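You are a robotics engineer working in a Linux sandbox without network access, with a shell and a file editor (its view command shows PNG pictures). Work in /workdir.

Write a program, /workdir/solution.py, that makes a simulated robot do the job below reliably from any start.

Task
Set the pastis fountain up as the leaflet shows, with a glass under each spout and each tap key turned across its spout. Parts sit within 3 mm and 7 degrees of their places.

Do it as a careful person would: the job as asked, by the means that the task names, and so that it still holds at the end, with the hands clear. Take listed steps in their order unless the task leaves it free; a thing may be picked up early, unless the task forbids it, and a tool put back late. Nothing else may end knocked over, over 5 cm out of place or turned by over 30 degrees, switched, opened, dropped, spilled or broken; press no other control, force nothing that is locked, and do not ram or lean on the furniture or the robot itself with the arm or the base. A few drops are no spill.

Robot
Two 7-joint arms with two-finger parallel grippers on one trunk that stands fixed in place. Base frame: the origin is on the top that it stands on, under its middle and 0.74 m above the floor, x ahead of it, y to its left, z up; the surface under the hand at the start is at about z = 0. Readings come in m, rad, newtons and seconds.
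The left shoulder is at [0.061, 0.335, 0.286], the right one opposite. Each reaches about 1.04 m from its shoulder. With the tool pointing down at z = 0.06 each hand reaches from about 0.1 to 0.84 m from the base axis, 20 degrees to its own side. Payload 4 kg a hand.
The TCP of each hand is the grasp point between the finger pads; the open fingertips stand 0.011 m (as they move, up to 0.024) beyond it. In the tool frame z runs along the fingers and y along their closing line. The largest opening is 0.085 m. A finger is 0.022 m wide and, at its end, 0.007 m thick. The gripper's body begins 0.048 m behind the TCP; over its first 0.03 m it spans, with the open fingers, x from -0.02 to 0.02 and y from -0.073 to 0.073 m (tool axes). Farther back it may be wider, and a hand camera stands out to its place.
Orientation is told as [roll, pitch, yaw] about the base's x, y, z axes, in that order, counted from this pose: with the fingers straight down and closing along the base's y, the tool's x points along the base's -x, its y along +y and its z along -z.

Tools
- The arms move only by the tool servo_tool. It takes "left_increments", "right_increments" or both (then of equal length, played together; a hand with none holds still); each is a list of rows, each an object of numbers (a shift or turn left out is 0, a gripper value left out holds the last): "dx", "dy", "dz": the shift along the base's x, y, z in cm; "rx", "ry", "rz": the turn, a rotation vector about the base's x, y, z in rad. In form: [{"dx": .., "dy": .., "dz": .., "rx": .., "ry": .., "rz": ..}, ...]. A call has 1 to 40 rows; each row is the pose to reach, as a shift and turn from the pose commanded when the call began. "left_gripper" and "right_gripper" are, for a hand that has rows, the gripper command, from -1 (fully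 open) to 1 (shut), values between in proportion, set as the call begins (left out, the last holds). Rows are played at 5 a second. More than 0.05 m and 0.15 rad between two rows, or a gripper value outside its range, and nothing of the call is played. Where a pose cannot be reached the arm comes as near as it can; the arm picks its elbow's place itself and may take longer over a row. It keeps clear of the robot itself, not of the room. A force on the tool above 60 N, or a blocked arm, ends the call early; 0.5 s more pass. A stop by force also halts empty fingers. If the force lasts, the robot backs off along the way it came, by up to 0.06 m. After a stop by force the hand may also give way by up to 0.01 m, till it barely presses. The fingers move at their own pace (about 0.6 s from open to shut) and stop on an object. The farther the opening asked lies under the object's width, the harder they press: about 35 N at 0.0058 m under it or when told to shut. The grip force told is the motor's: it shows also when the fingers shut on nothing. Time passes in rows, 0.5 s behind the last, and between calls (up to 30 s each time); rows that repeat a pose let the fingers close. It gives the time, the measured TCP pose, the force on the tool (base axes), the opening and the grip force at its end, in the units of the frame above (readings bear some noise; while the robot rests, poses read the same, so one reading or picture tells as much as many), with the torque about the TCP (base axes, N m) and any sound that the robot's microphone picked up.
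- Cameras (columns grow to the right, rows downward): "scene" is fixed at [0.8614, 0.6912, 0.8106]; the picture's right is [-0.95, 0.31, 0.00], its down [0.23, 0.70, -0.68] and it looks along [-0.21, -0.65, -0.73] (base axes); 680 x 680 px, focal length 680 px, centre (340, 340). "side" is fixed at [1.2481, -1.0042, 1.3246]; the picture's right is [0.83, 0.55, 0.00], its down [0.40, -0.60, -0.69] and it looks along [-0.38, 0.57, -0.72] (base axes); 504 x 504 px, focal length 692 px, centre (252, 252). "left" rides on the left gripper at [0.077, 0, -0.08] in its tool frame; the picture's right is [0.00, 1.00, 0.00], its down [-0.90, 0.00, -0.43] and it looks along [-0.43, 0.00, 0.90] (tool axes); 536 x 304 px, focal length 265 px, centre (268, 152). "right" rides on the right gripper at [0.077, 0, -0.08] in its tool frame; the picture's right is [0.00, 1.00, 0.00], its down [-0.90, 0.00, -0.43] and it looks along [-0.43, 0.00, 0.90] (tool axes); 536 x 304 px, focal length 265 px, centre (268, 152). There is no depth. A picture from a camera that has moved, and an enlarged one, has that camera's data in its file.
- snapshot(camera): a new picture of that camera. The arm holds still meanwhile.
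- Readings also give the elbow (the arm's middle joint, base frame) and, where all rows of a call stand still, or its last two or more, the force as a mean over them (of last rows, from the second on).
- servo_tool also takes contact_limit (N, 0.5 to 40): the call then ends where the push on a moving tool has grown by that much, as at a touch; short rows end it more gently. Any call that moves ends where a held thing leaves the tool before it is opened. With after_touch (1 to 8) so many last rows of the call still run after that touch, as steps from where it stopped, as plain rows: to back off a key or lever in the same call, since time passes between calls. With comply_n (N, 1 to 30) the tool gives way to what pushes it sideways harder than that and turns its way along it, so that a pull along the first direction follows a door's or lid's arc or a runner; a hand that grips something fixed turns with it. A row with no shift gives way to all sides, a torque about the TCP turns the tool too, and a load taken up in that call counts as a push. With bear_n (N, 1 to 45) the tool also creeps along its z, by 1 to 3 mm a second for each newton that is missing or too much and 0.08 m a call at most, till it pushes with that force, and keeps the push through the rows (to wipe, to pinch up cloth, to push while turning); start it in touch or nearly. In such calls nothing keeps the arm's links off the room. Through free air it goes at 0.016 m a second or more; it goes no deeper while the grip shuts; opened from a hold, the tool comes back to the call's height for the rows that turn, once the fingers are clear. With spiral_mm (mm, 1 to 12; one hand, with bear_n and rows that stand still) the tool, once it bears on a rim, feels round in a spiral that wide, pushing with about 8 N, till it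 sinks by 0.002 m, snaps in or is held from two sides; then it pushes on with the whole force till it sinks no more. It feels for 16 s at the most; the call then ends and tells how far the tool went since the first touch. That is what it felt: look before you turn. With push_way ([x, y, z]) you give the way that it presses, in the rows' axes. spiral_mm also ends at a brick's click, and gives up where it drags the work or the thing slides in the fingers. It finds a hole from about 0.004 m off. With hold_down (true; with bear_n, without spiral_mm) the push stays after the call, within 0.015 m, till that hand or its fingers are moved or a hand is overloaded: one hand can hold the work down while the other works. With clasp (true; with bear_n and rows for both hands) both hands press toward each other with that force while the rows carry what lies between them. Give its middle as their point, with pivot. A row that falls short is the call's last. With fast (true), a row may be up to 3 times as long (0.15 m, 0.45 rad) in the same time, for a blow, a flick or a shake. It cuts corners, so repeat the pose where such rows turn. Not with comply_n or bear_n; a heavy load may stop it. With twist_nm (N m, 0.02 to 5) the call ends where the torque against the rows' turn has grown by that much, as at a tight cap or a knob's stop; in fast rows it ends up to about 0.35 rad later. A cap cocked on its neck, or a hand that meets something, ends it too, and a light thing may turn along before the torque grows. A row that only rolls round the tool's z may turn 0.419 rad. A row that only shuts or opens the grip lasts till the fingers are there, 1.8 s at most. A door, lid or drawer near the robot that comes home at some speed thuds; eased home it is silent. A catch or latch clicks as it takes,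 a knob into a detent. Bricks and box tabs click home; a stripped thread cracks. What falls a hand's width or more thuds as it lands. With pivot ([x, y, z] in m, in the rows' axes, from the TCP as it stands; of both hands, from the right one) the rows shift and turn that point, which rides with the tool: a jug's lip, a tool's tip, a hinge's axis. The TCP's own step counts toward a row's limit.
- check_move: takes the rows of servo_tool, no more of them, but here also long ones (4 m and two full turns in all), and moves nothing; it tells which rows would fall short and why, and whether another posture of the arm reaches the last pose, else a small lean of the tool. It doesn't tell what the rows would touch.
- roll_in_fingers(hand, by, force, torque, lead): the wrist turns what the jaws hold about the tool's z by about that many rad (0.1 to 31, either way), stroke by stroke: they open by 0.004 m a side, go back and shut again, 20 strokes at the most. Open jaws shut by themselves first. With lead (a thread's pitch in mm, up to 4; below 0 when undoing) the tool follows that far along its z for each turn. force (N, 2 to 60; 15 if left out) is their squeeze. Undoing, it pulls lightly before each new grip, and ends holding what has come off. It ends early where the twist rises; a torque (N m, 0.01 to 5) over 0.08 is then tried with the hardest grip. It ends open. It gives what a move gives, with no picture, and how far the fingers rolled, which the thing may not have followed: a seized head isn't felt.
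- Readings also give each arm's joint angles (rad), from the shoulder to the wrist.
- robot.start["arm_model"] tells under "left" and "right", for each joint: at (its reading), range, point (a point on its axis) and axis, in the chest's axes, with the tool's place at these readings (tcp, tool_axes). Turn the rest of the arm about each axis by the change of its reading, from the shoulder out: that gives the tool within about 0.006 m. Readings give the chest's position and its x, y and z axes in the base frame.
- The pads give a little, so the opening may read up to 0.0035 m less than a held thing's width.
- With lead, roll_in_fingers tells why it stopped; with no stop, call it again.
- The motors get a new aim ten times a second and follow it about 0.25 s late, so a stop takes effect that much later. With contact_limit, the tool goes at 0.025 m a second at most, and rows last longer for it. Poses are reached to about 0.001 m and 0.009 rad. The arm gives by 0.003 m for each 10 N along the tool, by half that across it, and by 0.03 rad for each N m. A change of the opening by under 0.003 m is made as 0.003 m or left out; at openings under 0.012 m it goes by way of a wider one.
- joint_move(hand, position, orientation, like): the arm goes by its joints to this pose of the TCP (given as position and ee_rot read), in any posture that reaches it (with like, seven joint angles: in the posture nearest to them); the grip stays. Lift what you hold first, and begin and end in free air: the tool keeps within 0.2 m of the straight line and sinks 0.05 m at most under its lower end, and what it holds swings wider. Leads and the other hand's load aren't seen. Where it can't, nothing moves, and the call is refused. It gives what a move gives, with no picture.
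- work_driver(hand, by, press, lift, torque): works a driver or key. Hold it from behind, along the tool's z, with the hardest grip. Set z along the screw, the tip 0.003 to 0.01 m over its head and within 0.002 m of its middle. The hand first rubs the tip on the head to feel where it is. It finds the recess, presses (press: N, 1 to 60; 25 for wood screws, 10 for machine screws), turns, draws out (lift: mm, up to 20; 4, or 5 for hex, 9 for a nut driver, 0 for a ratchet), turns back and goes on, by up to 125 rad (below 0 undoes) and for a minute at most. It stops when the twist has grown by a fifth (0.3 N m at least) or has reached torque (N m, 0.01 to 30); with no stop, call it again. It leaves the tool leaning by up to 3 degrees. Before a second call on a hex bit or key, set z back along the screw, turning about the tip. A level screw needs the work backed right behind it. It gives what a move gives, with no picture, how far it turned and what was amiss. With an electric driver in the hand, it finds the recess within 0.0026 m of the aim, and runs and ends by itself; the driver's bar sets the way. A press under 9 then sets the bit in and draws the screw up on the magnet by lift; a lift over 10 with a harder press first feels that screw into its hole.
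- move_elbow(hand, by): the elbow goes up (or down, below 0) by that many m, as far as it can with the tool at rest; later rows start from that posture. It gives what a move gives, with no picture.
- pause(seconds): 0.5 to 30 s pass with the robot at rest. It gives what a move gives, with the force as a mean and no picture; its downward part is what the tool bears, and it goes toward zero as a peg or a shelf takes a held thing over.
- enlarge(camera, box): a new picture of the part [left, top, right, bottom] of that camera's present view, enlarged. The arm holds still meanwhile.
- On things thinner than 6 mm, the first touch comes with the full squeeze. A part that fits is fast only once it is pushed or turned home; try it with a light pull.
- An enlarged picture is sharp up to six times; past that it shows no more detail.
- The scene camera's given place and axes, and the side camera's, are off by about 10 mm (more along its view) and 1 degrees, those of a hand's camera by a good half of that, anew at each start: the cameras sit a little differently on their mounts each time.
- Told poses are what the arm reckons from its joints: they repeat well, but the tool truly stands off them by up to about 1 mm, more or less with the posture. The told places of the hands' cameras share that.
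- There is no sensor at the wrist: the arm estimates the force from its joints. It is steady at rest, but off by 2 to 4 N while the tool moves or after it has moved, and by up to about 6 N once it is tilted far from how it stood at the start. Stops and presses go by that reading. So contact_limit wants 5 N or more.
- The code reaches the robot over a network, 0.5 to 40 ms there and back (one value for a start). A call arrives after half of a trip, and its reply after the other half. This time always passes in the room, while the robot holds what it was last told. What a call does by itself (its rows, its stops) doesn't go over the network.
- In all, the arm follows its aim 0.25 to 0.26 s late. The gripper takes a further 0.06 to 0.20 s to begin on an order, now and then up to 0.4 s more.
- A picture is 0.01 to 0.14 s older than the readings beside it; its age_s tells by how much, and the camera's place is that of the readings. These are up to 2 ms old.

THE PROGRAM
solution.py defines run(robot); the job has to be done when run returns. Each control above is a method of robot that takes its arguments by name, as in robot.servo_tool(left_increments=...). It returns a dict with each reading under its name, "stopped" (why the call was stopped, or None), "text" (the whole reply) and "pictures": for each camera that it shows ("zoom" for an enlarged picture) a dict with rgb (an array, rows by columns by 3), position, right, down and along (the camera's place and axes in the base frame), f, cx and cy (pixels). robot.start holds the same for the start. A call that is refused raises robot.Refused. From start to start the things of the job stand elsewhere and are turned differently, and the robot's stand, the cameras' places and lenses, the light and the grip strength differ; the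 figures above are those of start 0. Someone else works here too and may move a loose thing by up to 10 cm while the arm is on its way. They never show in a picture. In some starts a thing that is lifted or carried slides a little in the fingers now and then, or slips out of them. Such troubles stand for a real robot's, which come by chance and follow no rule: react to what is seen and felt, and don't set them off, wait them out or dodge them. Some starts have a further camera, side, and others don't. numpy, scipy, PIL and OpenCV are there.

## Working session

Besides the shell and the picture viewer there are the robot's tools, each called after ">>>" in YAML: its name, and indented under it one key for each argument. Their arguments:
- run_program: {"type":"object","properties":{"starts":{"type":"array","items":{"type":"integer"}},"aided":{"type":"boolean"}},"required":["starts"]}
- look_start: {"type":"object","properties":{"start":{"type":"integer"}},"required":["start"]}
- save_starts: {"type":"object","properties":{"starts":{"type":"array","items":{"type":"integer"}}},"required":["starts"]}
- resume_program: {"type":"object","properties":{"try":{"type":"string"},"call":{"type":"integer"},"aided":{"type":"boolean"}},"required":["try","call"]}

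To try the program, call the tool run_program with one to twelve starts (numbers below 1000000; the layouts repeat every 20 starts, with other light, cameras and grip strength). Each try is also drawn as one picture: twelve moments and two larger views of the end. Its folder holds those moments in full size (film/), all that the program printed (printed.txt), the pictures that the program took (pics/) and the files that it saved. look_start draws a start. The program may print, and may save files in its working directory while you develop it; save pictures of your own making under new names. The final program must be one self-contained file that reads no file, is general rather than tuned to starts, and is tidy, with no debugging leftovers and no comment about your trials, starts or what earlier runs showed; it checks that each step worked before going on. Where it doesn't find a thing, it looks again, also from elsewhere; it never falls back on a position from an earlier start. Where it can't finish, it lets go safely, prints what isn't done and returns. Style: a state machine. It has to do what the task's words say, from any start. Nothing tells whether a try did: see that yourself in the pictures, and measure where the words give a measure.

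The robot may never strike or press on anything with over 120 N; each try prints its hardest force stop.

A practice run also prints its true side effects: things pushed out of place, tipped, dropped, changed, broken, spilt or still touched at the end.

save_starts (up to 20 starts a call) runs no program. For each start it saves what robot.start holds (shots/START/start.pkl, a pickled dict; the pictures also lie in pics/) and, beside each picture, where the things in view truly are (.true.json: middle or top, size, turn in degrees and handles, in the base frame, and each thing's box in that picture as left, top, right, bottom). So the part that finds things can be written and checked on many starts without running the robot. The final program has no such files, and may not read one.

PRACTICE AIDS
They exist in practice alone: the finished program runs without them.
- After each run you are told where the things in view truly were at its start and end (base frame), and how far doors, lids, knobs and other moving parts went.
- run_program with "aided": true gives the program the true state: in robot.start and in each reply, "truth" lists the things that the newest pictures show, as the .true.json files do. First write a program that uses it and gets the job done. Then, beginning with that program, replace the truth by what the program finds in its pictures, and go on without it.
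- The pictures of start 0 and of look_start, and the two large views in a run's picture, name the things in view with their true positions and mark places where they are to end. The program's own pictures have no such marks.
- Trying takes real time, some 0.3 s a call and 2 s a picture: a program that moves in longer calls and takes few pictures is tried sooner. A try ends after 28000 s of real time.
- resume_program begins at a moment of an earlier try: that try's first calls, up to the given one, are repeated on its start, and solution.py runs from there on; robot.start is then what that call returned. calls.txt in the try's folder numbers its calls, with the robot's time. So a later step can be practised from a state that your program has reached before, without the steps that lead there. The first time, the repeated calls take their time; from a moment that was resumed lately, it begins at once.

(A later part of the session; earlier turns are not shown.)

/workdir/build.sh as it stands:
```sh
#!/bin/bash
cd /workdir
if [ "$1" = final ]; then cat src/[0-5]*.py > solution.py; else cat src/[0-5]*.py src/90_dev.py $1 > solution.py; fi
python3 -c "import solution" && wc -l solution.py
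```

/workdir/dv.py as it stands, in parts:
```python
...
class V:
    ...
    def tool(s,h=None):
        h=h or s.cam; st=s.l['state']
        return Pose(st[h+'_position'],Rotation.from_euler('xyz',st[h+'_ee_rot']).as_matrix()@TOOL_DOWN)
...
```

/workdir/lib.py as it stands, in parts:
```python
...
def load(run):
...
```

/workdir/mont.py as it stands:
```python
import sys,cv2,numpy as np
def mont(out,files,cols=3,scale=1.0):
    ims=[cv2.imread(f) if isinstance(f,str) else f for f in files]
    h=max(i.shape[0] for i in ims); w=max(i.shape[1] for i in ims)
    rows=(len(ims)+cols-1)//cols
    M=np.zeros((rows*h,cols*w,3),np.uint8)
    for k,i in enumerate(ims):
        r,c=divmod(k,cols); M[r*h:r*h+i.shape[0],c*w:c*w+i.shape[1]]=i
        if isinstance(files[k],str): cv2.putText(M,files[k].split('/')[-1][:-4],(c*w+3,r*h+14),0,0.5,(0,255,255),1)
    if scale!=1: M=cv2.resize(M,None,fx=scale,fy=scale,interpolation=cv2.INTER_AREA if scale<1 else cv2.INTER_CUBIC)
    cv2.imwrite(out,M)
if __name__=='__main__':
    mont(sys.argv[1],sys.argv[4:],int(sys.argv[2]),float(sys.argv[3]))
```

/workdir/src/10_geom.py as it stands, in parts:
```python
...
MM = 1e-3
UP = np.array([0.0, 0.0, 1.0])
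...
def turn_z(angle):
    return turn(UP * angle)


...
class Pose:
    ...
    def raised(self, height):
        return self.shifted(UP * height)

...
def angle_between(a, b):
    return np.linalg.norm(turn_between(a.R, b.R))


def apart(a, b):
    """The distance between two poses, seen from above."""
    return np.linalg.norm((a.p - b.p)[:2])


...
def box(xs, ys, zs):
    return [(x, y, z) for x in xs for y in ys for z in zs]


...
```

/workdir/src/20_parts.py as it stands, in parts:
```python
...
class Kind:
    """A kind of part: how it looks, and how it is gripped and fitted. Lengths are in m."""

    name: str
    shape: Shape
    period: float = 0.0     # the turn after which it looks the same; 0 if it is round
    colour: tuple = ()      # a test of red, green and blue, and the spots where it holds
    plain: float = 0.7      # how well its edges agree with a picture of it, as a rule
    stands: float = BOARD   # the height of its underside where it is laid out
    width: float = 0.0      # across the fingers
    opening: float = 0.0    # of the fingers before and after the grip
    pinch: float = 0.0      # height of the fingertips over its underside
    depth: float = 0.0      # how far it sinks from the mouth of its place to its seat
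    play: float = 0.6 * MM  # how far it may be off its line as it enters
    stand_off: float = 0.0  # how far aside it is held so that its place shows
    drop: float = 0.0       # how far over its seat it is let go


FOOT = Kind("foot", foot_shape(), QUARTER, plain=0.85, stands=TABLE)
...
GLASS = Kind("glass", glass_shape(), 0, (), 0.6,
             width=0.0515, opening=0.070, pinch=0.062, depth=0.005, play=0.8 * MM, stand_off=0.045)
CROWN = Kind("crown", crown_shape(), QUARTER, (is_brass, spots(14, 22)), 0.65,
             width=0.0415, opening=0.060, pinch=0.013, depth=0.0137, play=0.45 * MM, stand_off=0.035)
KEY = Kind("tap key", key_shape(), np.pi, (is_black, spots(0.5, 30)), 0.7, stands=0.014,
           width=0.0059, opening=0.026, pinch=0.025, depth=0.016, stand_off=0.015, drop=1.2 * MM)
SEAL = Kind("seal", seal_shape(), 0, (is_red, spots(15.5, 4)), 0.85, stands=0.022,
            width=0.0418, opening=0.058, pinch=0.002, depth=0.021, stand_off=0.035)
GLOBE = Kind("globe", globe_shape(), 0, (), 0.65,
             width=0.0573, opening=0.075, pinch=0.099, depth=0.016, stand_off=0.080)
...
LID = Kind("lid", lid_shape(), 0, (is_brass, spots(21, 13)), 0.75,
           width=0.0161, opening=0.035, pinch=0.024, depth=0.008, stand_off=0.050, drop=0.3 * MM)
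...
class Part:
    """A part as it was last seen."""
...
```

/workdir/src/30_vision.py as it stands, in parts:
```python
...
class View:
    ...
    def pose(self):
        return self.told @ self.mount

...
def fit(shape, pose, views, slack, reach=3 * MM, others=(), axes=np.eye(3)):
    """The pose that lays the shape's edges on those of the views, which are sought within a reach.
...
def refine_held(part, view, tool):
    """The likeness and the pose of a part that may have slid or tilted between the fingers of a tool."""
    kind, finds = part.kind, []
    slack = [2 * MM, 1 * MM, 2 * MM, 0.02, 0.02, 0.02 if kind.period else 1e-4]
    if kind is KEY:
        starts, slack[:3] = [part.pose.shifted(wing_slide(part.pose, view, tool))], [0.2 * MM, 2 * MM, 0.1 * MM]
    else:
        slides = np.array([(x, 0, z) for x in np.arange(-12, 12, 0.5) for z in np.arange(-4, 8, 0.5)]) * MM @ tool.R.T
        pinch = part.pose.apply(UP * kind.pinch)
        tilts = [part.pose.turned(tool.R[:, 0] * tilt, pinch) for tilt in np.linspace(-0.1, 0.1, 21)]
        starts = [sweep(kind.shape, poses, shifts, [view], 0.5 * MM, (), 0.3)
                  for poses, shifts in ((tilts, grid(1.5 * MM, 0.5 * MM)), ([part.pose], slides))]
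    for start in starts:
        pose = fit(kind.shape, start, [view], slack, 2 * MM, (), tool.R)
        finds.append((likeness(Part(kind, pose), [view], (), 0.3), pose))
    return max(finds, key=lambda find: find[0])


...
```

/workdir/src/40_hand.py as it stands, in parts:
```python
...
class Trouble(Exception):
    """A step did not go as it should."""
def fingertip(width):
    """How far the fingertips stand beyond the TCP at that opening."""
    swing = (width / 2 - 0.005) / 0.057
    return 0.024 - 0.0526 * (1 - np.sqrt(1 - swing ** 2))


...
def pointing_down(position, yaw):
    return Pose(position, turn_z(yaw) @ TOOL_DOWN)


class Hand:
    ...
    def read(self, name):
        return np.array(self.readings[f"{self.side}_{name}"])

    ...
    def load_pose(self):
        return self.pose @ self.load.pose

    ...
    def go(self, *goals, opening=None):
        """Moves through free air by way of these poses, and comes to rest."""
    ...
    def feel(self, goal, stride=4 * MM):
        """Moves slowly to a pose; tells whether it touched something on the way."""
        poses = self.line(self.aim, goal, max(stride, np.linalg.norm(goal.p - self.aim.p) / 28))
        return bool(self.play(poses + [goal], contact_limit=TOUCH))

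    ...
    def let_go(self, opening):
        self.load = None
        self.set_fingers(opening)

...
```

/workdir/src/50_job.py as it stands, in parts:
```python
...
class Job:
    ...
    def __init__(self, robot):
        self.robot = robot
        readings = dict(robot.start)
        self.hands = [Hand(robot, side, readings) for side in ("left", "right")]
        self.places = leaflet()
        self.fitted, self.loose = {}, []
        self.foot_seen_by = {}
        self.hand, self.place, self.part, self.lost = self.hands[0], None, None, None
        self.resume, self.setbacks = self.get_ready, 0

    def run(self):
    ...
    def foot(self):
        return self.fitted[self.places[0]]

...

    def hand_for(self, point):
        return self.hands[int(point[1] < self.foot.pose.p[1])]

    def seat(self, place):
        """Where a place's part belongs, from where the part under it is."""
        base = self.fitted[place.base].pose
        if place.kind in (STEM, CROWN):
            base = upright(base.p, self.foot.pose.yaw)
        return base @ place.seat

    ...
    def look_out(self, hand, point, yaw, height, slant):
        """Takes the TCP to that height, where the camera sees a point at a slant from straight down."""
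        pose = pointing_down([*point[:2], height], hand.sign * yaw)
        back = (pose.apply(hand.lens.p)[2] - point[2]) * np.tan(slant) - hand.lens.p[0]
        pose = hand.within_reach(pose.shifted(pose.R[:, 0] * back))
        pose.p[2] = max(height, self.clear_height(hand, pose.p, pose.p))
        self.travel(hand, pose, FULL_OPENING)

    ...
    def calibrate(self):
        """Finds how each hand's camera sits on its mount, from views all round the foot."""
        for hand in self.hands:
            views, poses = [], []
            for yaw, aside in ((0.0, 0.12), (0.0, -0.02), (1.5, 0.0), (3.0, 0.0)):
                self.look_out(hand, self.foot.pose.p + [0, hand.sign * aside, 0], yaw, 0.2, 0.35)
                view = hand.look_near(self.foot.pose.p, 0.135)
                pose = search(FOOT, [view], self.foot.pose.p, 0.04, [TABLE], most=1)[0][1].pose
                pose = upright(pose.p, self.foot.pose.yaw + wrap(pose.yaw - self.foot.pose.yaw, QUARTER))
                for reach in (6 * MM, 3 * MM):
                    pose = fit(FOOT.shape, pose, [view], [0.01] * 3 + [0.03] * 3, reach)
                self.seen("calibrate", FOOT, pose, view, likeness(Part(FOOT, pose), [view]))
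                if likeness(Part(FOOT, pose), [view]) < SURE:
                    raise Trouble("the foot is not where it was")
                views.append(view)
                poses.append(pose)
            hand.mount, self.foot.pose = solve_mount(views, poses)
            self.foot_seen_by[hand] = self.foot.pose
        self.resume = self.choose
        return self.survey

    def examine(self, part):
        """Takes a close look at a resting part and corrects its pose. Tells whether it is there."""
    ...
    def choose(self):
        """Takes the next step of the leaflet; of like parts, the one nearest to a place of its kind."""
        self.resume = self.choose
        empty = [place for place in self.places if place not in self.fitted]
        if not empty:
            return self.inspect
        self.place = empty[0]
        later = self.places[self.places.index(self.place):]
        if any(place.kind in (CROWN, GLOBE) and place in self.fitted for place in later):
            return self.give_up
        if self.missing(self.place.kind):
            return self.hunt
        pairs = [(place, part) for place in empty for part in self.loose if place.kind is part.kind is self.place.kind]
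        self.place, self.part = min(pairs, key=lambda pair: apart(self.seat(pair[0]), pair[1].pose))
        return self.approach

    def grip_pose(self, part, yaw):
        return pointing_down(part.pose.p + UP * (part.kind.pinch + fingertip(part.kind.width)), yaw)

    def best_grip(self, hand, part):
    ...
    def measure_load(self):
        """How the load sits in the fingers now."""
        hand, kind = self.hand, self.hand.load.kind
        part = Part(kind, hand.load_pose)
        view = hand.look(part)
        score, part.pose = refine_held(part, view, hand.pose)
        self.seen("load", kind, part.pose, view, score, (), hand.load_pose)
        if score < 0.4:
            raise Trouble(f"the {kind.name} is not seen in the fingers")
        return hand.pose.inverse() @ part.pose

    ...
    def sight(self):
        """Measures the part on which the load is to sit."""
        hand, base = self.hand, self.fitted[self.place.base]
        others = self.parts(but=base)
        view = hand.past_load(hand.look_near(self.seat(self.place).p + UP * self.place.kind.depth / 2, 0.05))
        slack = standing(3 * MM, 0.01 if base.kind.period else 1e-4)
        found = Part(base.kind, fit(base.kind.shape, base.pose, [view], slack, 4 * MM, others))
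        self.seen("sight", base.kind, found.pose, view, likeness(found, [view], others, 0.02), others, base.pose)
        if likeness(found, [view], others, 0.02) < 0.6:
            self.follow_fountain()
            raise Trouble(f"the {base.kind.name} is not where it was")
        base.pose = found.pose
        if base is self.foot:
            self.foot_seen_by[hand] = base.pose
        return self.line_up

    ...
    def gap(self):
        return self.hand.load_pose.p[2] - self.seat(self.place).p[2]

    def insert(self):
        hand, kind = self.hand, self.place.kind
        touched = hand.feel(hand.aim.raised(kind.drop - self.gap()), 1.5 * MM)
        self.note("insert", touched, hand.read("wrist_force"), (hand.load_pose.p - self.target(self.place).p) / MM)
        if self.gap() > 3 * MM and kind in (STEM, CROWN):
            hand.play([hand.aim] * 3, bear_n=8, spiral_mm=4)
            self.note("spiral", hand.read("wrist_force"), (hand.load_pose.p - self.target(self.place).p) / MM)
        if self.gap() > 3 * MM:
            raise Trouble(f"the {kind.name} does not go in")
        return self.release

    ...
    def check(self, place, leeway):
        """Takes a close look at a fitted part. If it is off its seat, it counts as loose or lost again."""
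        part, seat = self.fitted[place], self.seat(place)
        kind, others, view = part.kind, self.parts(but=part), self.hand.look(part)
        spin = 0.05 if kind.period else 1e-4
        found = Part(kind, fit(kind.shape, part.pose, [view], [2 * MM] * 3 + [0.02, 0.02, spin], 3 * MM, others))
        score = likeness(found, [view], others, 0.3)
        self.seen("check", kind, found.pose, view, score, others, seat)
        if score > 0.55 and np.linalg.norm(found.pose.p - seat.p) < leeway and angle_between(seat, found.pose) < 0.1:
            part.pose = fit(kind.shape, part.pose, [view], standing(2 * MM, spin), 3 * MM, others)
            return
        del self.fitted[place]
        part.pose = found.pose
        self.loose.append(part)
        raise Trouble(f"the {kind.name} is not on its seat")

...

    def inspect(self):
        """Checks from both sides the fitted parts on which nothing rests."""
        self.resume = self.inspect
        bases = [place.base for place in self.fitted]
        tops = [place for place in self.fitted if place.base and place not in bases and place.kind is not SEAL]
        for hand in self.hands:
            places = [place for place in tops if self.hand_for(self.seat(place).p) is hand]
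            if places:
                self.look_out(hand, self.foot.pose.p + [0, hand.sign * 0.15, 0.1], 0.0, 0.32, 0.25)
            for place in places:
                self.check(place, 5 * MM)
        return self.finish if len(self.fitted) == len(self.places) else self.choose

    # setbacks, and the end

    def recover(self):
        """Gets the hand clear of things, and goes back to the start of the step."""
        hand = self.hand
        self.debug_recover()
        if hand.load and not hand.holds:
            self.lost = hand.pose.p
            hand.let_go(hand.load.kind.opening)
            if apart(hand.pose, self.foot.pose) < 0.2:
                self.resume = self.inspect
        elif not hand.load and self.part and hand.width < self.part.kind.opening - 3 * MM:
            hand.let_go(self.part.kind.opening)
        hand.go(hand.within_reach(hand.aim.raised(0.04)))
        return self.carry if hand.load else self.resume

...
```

```bash
cd /workdir && python3 - <<'E'
import sys; sys.path.insert(0,'/workdir')
from lib import *
import collections,re
D=collections.defaultdict(list)
for f in glob.glob('runs/010*/notes.txt'):
    for l in open(f):
        m=re.match(r'\[\d+ t[\d.]+\] (sight|check|examine|load) (tap key|\w+) ([\d.-]+)',l)
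        if m: D[m[1],m[2]].append(float(m[3]))
for k in sorted(D): print(k,len(D[k]),np.sort(D[k])[:6],np.median(D[k]))
E
grep -h "check tap key" runs/010_start{5,17,19,28,10}/notes.txt | sed -E 's/ +/ /g; s/truth.*err/err/' | cut -c1-150 | head -50
```

```text
('check', 'crown') 8 [1.06 1.07 1.09 1.09 1.1  1.11] 1.0950000000000002
('check', 'glass') 68 [1.1  1.1  1.13 1.14 1.14 1.14] 1.21
('check', 'globe') 6 [0.94 0.94 0.97 0.97 0.97 1.02] 0.97
('check', 'lid') 13 [1.05 1.06 1.08 1.09 1.09 1.11] 1.12
('check', 'seal') 6 [0.87 0.9  0.94 0.94 0.96 1.01] 0.94
('check', 'stem') 8 [1.07 1.08 1.09 1.1  1.11 1.15] 1.105
('check', 'strainer') 6 [1.01 1.06 1.07 1.08 1.08 1.1 ] 1.0750000000000002
('check', 'tap key') 54 [0.07 0.22 0.3  0.32 1.04 1.07] 1.185
('examine', 'crown') 24 [1.02 1.03 1.04 1.04 1.04 1.05] 1.1
('examine', 'glass') 99 [0.93 0.95 0.96 0.97 0.99 0.99] 1.13
('examine', 'globe') 20 [0.94 0.97 0.97 0.99 1.01 1.02] 1.0350000000000001
('examine', 'lid') 20 [1.06 1.08 1.1  1.11 1.12 1.12] 1.145
('examine', 'seal') 20 [0.98 1.   1.01 1.01 1.02 1.02] 1.04
('examine', 'stem') 24 [1.04 1.05 1.07 1.07 1.09 1.09] 1.11
('examine', 'strainer') 26 [0.14 1.08 1.09 1.1  1.1  1.11] 1.14
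('examine', 'tap key') 106 [0.23 0.32 0.32 0.33 0.35 0.36] 1.06
('load', 'crown') 24 [1.   1.02 1.02 1.06 1.06 1.06] 1.085
('load', 'glass') 104 [0.69 0.7  0.74 0.78 0.8  0.81] 1.065
('load', 'globe') 18 [0.86 0.87 0.88 0.88 0.88 0.89] 0.905
('load', 'lid') 18 [0.97 0.97 0.99 1.   1.01 1.01] 1.0950000000000002
('load', 'seal') 18 [0.82 0.84 0.86 0.87 0.88 0.89] 0.945
('load', 'stem') 24 [1.07 1.09 1.09 1.1  1.11 1.12] 1.15
('load', 'strainer') 19 [1.04 1.05 1.05 1.05 1.05 1.06] 1.07
('load', 'tap key') 127 [0.39 0.52 0.54 0.54 0.57 0.61] 0.89
('sight', 'crown') 61 [0.62 1.09 1.1  1.1  1.11 1.11] 1.2
('sight', 'foot') 44 [1.03 1.04 1.05 1.06 1.06 1.07] 1.12
('sight', 'globe') 6 [1.07 1.09 1.11 1.11 1.12 1.13] 1.11
('sight', 'stem') 8 [0.95 0.99 1.02 1.07 1.09 1.1 ] 1.08
('sight', 'strainer') 6 [0.99 1.02 1.03 1.03 1.05 1.08] 1.03
[181 t287.9] check tap key 1.2 [0.6109 0.1 0.1171] 142.8 moved [ 0.59 -0.54 1.18] [-0.4 -0.1 0.4] err [1.9 0. 1.1]
[203 t318.5] check tap key 1.18 [0.5368 0.0048 0.1155] -37.6 moved [ 1.14 -0.18 -0.43] [ 0.6 -0.2 0.3] err [ 0.8 -0.2 -0.5]
[222 t343.4] check tap key 1.14 [0.6205 0.0159 0.118 ] 52.3 moved [-0.09 0.58 2.04] [-0.5 -0.3 0. ] err [ 1.5 -0.1 2. ]
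[243 t372.9] check tap key 1.17 [0.5265 0.0896 0.1165] -127.2 moved [ 0.16 -0.2 0.54] [-0.3 -0.3 0.6] err [1.5 0.6 0.5]
[339 t502.3] check tap key 1.11 [0.6112 0.1003 0.1159] 142.6 moved [ 0.75 -0.12 -0.05] [0.4 0. 0.5] err [ 2.2 0.3 -0.1]
[340 t502.3] check tap key 1.29 [0.5266 0.0885 0.1156] -126.7 moved [ 0.4 -1.33 -0.34] [-0.4 -0.4 1.2] err [ 1.6 -0.5 -0.4]
[346 t508.4] check tap key 1.13 [0.5366 0.0059 0.1159] -38.2 moved [-0.19 0.28 -0.01] [ 0.1 -1. -0.4] err [ 0.6 0.9 -0.1]
[347 t508.4] check tap key 1.11 [0.6198 0.0161 0.1154] 52.5 moved [-1.21 -0.09 -0.51] [-0.2 0.6 0.3] err [ 0.8 0.1 -0.6]
[191 t318.4] check tap key 1.21 [0.6077 0.0767 0.1157] 134.2 moved [-0.09 1.07 -0.26] [ 0.2 -0.4 0. ] err [ 0.7 1.7 -0.3]
[211 t347.6] check tap key 1.15 [ 0.6051 -0.0098 0.1169] 44.5 moved [-0.67 0.18 0.98] [0.1 0.1 0.3] err [0.1 0.2 0.9]
[232 t374.7] check tap key 1.16 [ 0.5202 -0.009 0.1161] -46.3 moved [ 0.46 -0.72 0.21] [-0.1 0.5 0. ] err [-0.8 -0. 0.1]
[253 t404.5] check tap key 1.13 [0.523 0.0761 0.1166] -136.0 moved [ 0.25 -1.12 0.71] [-0.6 -0.2 -0.3] err [1. 1.1 0.6]
[358 t545.4] check tap key 1.08 [0.6081 0.0755 0.1155] 134.5 moved [ 0.69 -0.69 -0.39] [-0.3 0.7 0. ] err [ 1.1 0.5 -0.5]
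[359 t545.4] check tap key 1.22 [0.5227 0.0752 0.1161] -135.7 moved [ 0.15 -1.76 0.2 ] [-0.5 -0.2 -0.2] err [0.7 0.2 0.1]
[364 t551.5] check tap key 1.14 [ 0.6047 -0.0094 0.1169] 45.1 moved [-1.99 -0.79 1.05] [-0.2 -0. 0.6] err [-0.3 0.6 0.9]
[365 t551.5] check tap key 1.17 [ 0.5213 -0.0073 0.1155] -46.4 moved [-0.56 0.64 -0.42] [ 0.4 -0.8 -1. ] err [ 0.3 1.7 -0.5]
[185 t295.6] check tap key 1.22 [0.623 0.0936 0.1179] 131.3 moved [-0.33 -0.82 1.97] [-0.1 0.3 -0. ] err [-1. -0.4 1.9]
[205 t324.1] check tap key 1.25 [0.6214 0.0108 0.118 ] 42.1 moved [0.34 0.93 2.06] [-0.3 0.2 0.4] err [2.4 0.8 2. ]
[224 t349.3] check tap key 1.14 [0.5361 0.0147 0.1161] -48.0 moved [ 0.1 -0.42 0.21] [-0.1 0.3 0.4] err [1.1 0.7 0.1]
[245 t377.6] check tap key 1.16 [0.5386 0.1002 0.1162] -138.8 moved [0.83 0.57 0.31] [-0.3 -0.1 -0.6] err [-1.4 0.2 0.2]
[329 t490.9] check tap key 1.08 [0.6229 0.0941 0.1158] 130.8 moved [ 0.06 -0.68 -0.1 ] [-0.1 0.6 -1.1] err [-1.1 0.1 -0.2]
[330 t490.9] check tap key 1.27 [0.5389 0.099 0.1159] -138.1 moved [ 0.75 -0.5 -0.03] [-0.3 -0.8 0. ] err [-1.1 -1. -0.1]
[335 t496.9] check tap key 1.09 [0.6216 0.01 0.1167] 41.5 moved [ 3.34 -0.13 0.82] [-0.9 -0.8 -0.4] err [ 2.6 -0. 0.7]
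[336 t496.9] check tap key 1.2 [0.5373 0.016 0.1154] -48.4 moved [ 3.84 1.27 -0.51] [ 0. -1.1 -0.3] err [ 2.3 2. -0.6]
[198 t323.3] check tap key 1.28 [0.5722 0.0987 0.115 ] -145.7 moved [ 1.28 0.24 -0.92] [-0.4 0. -0.6] err [ 0.2 2.7 -1. ]
[218 t355.7] check tap key 1.13 [ 0.6403 -0.002 0.1175] 35.4 moved [-0.06 -0.32 1.55] [-0.2 -0.1 0.5] err [0.3 0. 1.5]
[237 t386.0] check tap key 1.04 [0.5567 0.0134 0.1176] -54.8 moved [ 0.02 -0. 1.62] [-0.2 -0.1 0.3] err [-0.3 0.4 1.6]
[258 t420.1] check tap key 1.2 [0.6549 0.0832 0.1174] 126.0 moved [ 0.84 -0.26 1.47] [-0. -0.1 0.7] err [-0.1 1.2 1.4]
[343 t540.0] check tap key 1.23 [0.5717 0.0965 0.1158] -144.6 moved [ 1.39 -1.18 -0.09] [-0.6 -0.8 0.1] err [-0.3 0.5 -0.2]
[344 t540.0] check tap key 1.07 [0.6551 0.0834 0.1156] 126.3 moved [ 1.13 0.08 -0.34] [0.1 0.7 1. ] err [ 0.1 1.4 -0.4]
[349 t546.1] check tap key 1.08 [ 0.6407 -0.0015 0.1159] 35.3 moved [ 1.04 -1.23 0.01] [-0.2 0. 0.1] err [ 0.7 0.5 -0.1]
[350 t546.1] check tap key 1.21 [0.5575 0.014 0.1155] -55.2 moved [ 1.48 -0. -0.4 ] [ 0.3 -0.7 -0.4] err [ 0.5 1. -0.5]
[183 t305.9] check tap key 1.23 [0.62 0.0786 0.1175] 136.8 moved [ 0.23 -0.98 1.53] [-0.2 0.2 0.4] err [ 2. -1.4 1.5]
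[203 t334.3] check tap key 1.16 [ 0.5353 -0.0081 0.1166] -43.6 moved [-0.03 -0.39 0.58] [-0.1 0.4 -0.1] err [ 0.3 -1.1 0.6]
[222 t359.0] check tap key 1.23 [ 0.6216 -0.0048 0.1186] 46.5 moved [1.15 0.86 2.65] [-0.6 -0.1 -0. ] err [0.6 0.2 2.6]
[242 t378.7] check tap key 1.2 [ 0.6207 -0.0047 0.1176] 49.4 moved [0.69 0.66 1.56] [-0.4 0. 2.9] err [0.7 0.3 1.6]
[279 t422.1] check tap key 1.23 [0.5335 0.0764 0.1153] -131.7 moved [ 0.21 0.56 -0.66] [0. 0.5 0.6] err [ 1.5 0.4 -0.7]
[363 t536.5] check tap key 0.07 [0.6184 0.0788 0.1157] 137.5 moved [ 0.11 -1.22 -0.23] [-0.2 0.2 -0.1] err [ 7.4 -1.2 -4.3]
[368 t539.0] check tap key 1.3 [0.5337 0.0745 0.1156] -131.7 moved [ 0.12 -1.61 -0.33] [-0.6 -0.6 0.6] err [ 1.7 -1.5 -0.4]
[373 t545.0] check tap key 1.23 [ 0.5356 -0.008 0.1159] -31.6 moved [-1.93 0.72 -0.07] [ 0.3 -0.5 10.8] err [-0.4 0. -0.1]
[379 t551.9] check tap key 1.3 [0.5336 0.0744 0.1153] -131.7 moved [ 0.04 -1.64 -0.63] [-0.7 -0.5 0.6] err [ 1.6 -1.6 -0.7]
[384 t557.8] check tap key 1.14 [ 0.6207 -0.0047 0.1154] 49.8 moved [-1.53 0.03 -0.59] [-0.2 0.6 2.1] err [ 0.7 -0.7 -0.6]
```

```bash
cd /workdir && python3 - <<'E'
def sub(f,a,b,n=1):
    s=open(f).read(); assert s.count(a)==n,(f,a,s.count(a)); open(f,'w').write(s.replace(a,b))
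P='src/20_parts.py'; V='src/30_vision.py'; J='src/50_job.py'
sub(P,"    depth: float = 0.0      # how far it sinks","    ahead: float = 0.0      # how far it is held toward the hand's camera, so that more of it shows\n    depth: float = 0.0      # how far it sinks")
sub(P,"pinch=0.025, depth=0.016, stand_off=0.015, drop=1.2 * MM)","pinch=0.025, ahead=0.003, depth=0.016, stand_off=0.015, drop=3 * MM)")
sub(V,"""        slides = np.array([(x, 0, z) for x in np.arange(-12, 12, 0.5) for z in np.arange(-4, 8, 0.5)]) * MM @ tool.R.T
""","""        slides = np.array(box(np.arange(-10, 10, 0.5), (-1, 0, 1), np.arange(-4, 8, 0.5))) * MM @ tool.R.T
""")
sub(J,"""        return pointing_down(part.pose.p + UP * (part.kind.pinch + fingertip(part.kind.width)), yaw)
""","""        kind = part.kind
        return pointing_down(part.pose.p + turn_z(yaw) @ [kind.ahead, 0, kind.pinch + fingertip(kind.width)], yaw)
""")
sub(J,"if score < 0.4:\n            raise Trouble(f\"the {kind.name} is not seen","if score < 0.35:\n            raise Trouble(f\"the {kind.name} is not seen")
sub(J,"others, 0.02) < 0.6:","others, 0.02) < 0.8:")
sub(J,"""        return self.hand.load_pose.p[2] - self.seat(self.place).p[2]
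""","""        \"\"\"How far the load is over the height at which it is let go.\"\"\"
        return self.hand.load_pose.p[2] - self.seat(self.place).p[2] - self.place.kind.drop
""")
sub(J,"hand.feel(hand.aim.raised(kind.drop - self.gap()), 1.5 * MM)","hand.feel(hand.aim.raised(-self.gap()), 1.5 * MM)")
sub(J,"""        spin = 0.05 if kind.period else 1e-4
        found = Part(kind, fit(kind.shape, part.pose, [view], [2 * MM] * 3 + [0.02, 0.02, spin], 3 * MM, others))
""","""        spin, lift = 0.05 if kind.period else 1e-4, 0.2 * MM if kind is KEY else 2 * MM
        if kind is KEY:
            part.pose = seat
        found = Part(kind, fit(kind.shape, part.pose, [view], [2 * MM, 2 * MM, lift, 0.02, 0.02, spin], 3 * MM, others))
""")
sub(J,"""        if score > 0.55 and np.linalg.norm(found.pose.p - seat.p) < leeway and angle_between(seat, found.pose) < 0.1:
""","""        if (score > 0.55 and np.linalg.norm(found.pose.p - seat.p) < leeway
                and angle_between(seat, found.pose) < min(0.1, 5 * MM / kind.shape.radius)):
""")
a=open(J).read(); i=a.index("    def inspect(self):"); j=a.index("    # setbacks, and the end")
a=a[:i]+'''    def inspect(self):
        """Checks from both sides the fitted parts that are not covered by others."""
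        hidden = [place.base for place in self.fitted if place.kind is not KEY]
        if any(place.kind is GLOBE for place in self.fitted):
            hidden += [place for place in self.fitted if place.kind is SEAL]
        shown = [place for place in self.fitted if place.base in self.fitted and place not in hidden]
        for hand in self.hands:
            self.look_out(hand, self.foot.pose.p + [0, hand.sign * 0.15, 0.1], 0.0, 0.32, 0.25)
            for place in sorted(shown, key=self.places.index):
                if place.kind not in (GLASS, KEY) or self.hand_for(self.seat(place).p) is hand:
                    self.check(place, 5 * MM)
        self.in_doubt = False
        return self.finish if len(self.fitted) == len(self.places) else self.choose

'''+a[j:]
open(J,'w').write(a)
sub(J,"""        self.resume, self.setbacks = self.get_ready, 0
""","""        self.resume, self.setbacks, self.in_doubt = self.get_ready, 0, False
""")
sub(J,"""        self.resume = self.choose
        empty = [place for place in self.places if place not in self.fitted]
        if not empty:
""","""        empty = [place for place in self.places if place not in self.fitted]
        if self.in_doubt or not empty:
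""")
sub(J,"""        if hand.load and not hand.holds:
            self.lost = hand.pose.p
            hand.let_go(hand.load.kind.opening)
            if apart(hand.pose, self.foot.pose) < 0.2:
                self.resume = self.inspect
""","""        if self.part and apart(hand.pose, self.foot.pose) < 0.15:
            self.in_doubt = True
        if hand.load and not hand.holds:
            self.lost = hand.pose.p
            hand.let_go(hand.load.kind.opening)
""")
E
./build.sh; sed -n '/def inspect/,/def give_up/p' src/50_job.py
```

```text
1343 solution.py
    def inspect(self):
        """Checks from both sides the fitted parts that are not covered by others."""
        hidden = [place.base for place in self.fitted if place.kind is not KEY]
        if any(place.kind is GLOBE for place in self.fitted):
            hidden += [place for place in self.fitted if place.kind is SEAL]
        shown = [place for place in self.fitted if place.base in self.fitted and place not in hidden]
        for hand in self.hands:
            self.look_out(hand, self.foot.pose.p + [0, hand.sign * 0.15, 0.1], 0.0, 0.32, 0.25)
            for place in sorted(shown, key=self.places.index):
                if place.kind not in (GLASS, KEY) or self.hand_for(self.seat(place).p) is hand:
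                    self.check(place, 5 * MM)
        self.in_doubt = False
        return self.finish if len(self.fitted) == len(self.places) else self.choose

    # setbacks, and the end

    def recover(self):
        """Gets the hand clear of things, and goes back to the start of the step."""
        hand = self.hand
        self.debug_recover()
        if self.part and apart(hand.pose, self.foot.pose) < 0.15:
            self.in_doubt = True
        if hand.load and not hand.holds:
            self.lost = hand.pose.p
            hand.let_go(hand.load.kind.opening)
        elif not hand.load and self.part and hand.width < self.part.kind.opening - 3 * MM:
            hand.let_go(self.part.kind.opening)
        hand.go(hand.within_reach(hand.aim.raised(0.04)))
        return self.carry if hand.load else self.resume

    def give_up(self):
```

```bash
cd /workdir && python3 - <<'E'
def sub(f,a,b,n=1):
    s=open(f).read(); assert s.count(a)==n,(f,a,s.count(a)); open(f,'w').write(s.replace(a,b))
J='src/50_job.py'
a=open(J).read(); i=a.index("    def inspect(self):"); j=a.index("    # setbacks, and the end")
a=a[:i]+'''    def inspect(self):
        """Checks from both sides the fitted parts that a knock would shift."""
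        places = [place for place in self.places
                  if place.kind in (GLASS, CROWN, KEY, LID) and place in self.fitted and place.base in self.fitted]
        for hand in self.hands if places else ():
            self.look_out(hand, self.foot.pose.p + [0, hand.sign * 0.15, 0.1], 0.0, 0.32, 0.25)
            for place in places:
                if place.kind in (CROWN, LID) or self.hand_for(self.seat(place).p) is hand:
                    self.check(place, 5 * MM)
        self.in_doubt = False
        return self.choose if self.open_places() else self.finish

'''+a[j:]
open(J,'w').write(a)
sub(J,"""        empty = [place for place in self.places if place not in self.fitted]
        if self.in_doubt or not empty:
            return self.inspect
        self.place = empty[0]
        later = self.places[self.places.index(self.place):]
        if any(place.kind in (CROWN, GLOBE) and place in self.fitted for place in later):
            return self.give_up
""","""        empty = self.open_places()
        if self.in_doubt or not empty:
            return self.inspect
        self.place = empty[0]
""")
sub(J,"""    def hand_for(self, point):""",'''    def open_places(self):
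        """The empty places, but for those that the crown or the globe has put out of reach."""
        first = max(self.places.index(place) for place in self.fitted if place.kind in (FOOT, CROWN, GLOBE))
        return [place for place in self.places[first:] if place not in self.fitted]

    def hand_for(self, point):''')
E
./build.sh; grep -n "resume" src/50_job.py
```

```text
1343 solution.py
23:        self.resume, self.setbacks, self.in_doubt = self.get_ready, 0, False
130:        self.resume = self.find_foot
167:        self.resume = self.choose
422:        return self.carry if hand.load else self.resume
```

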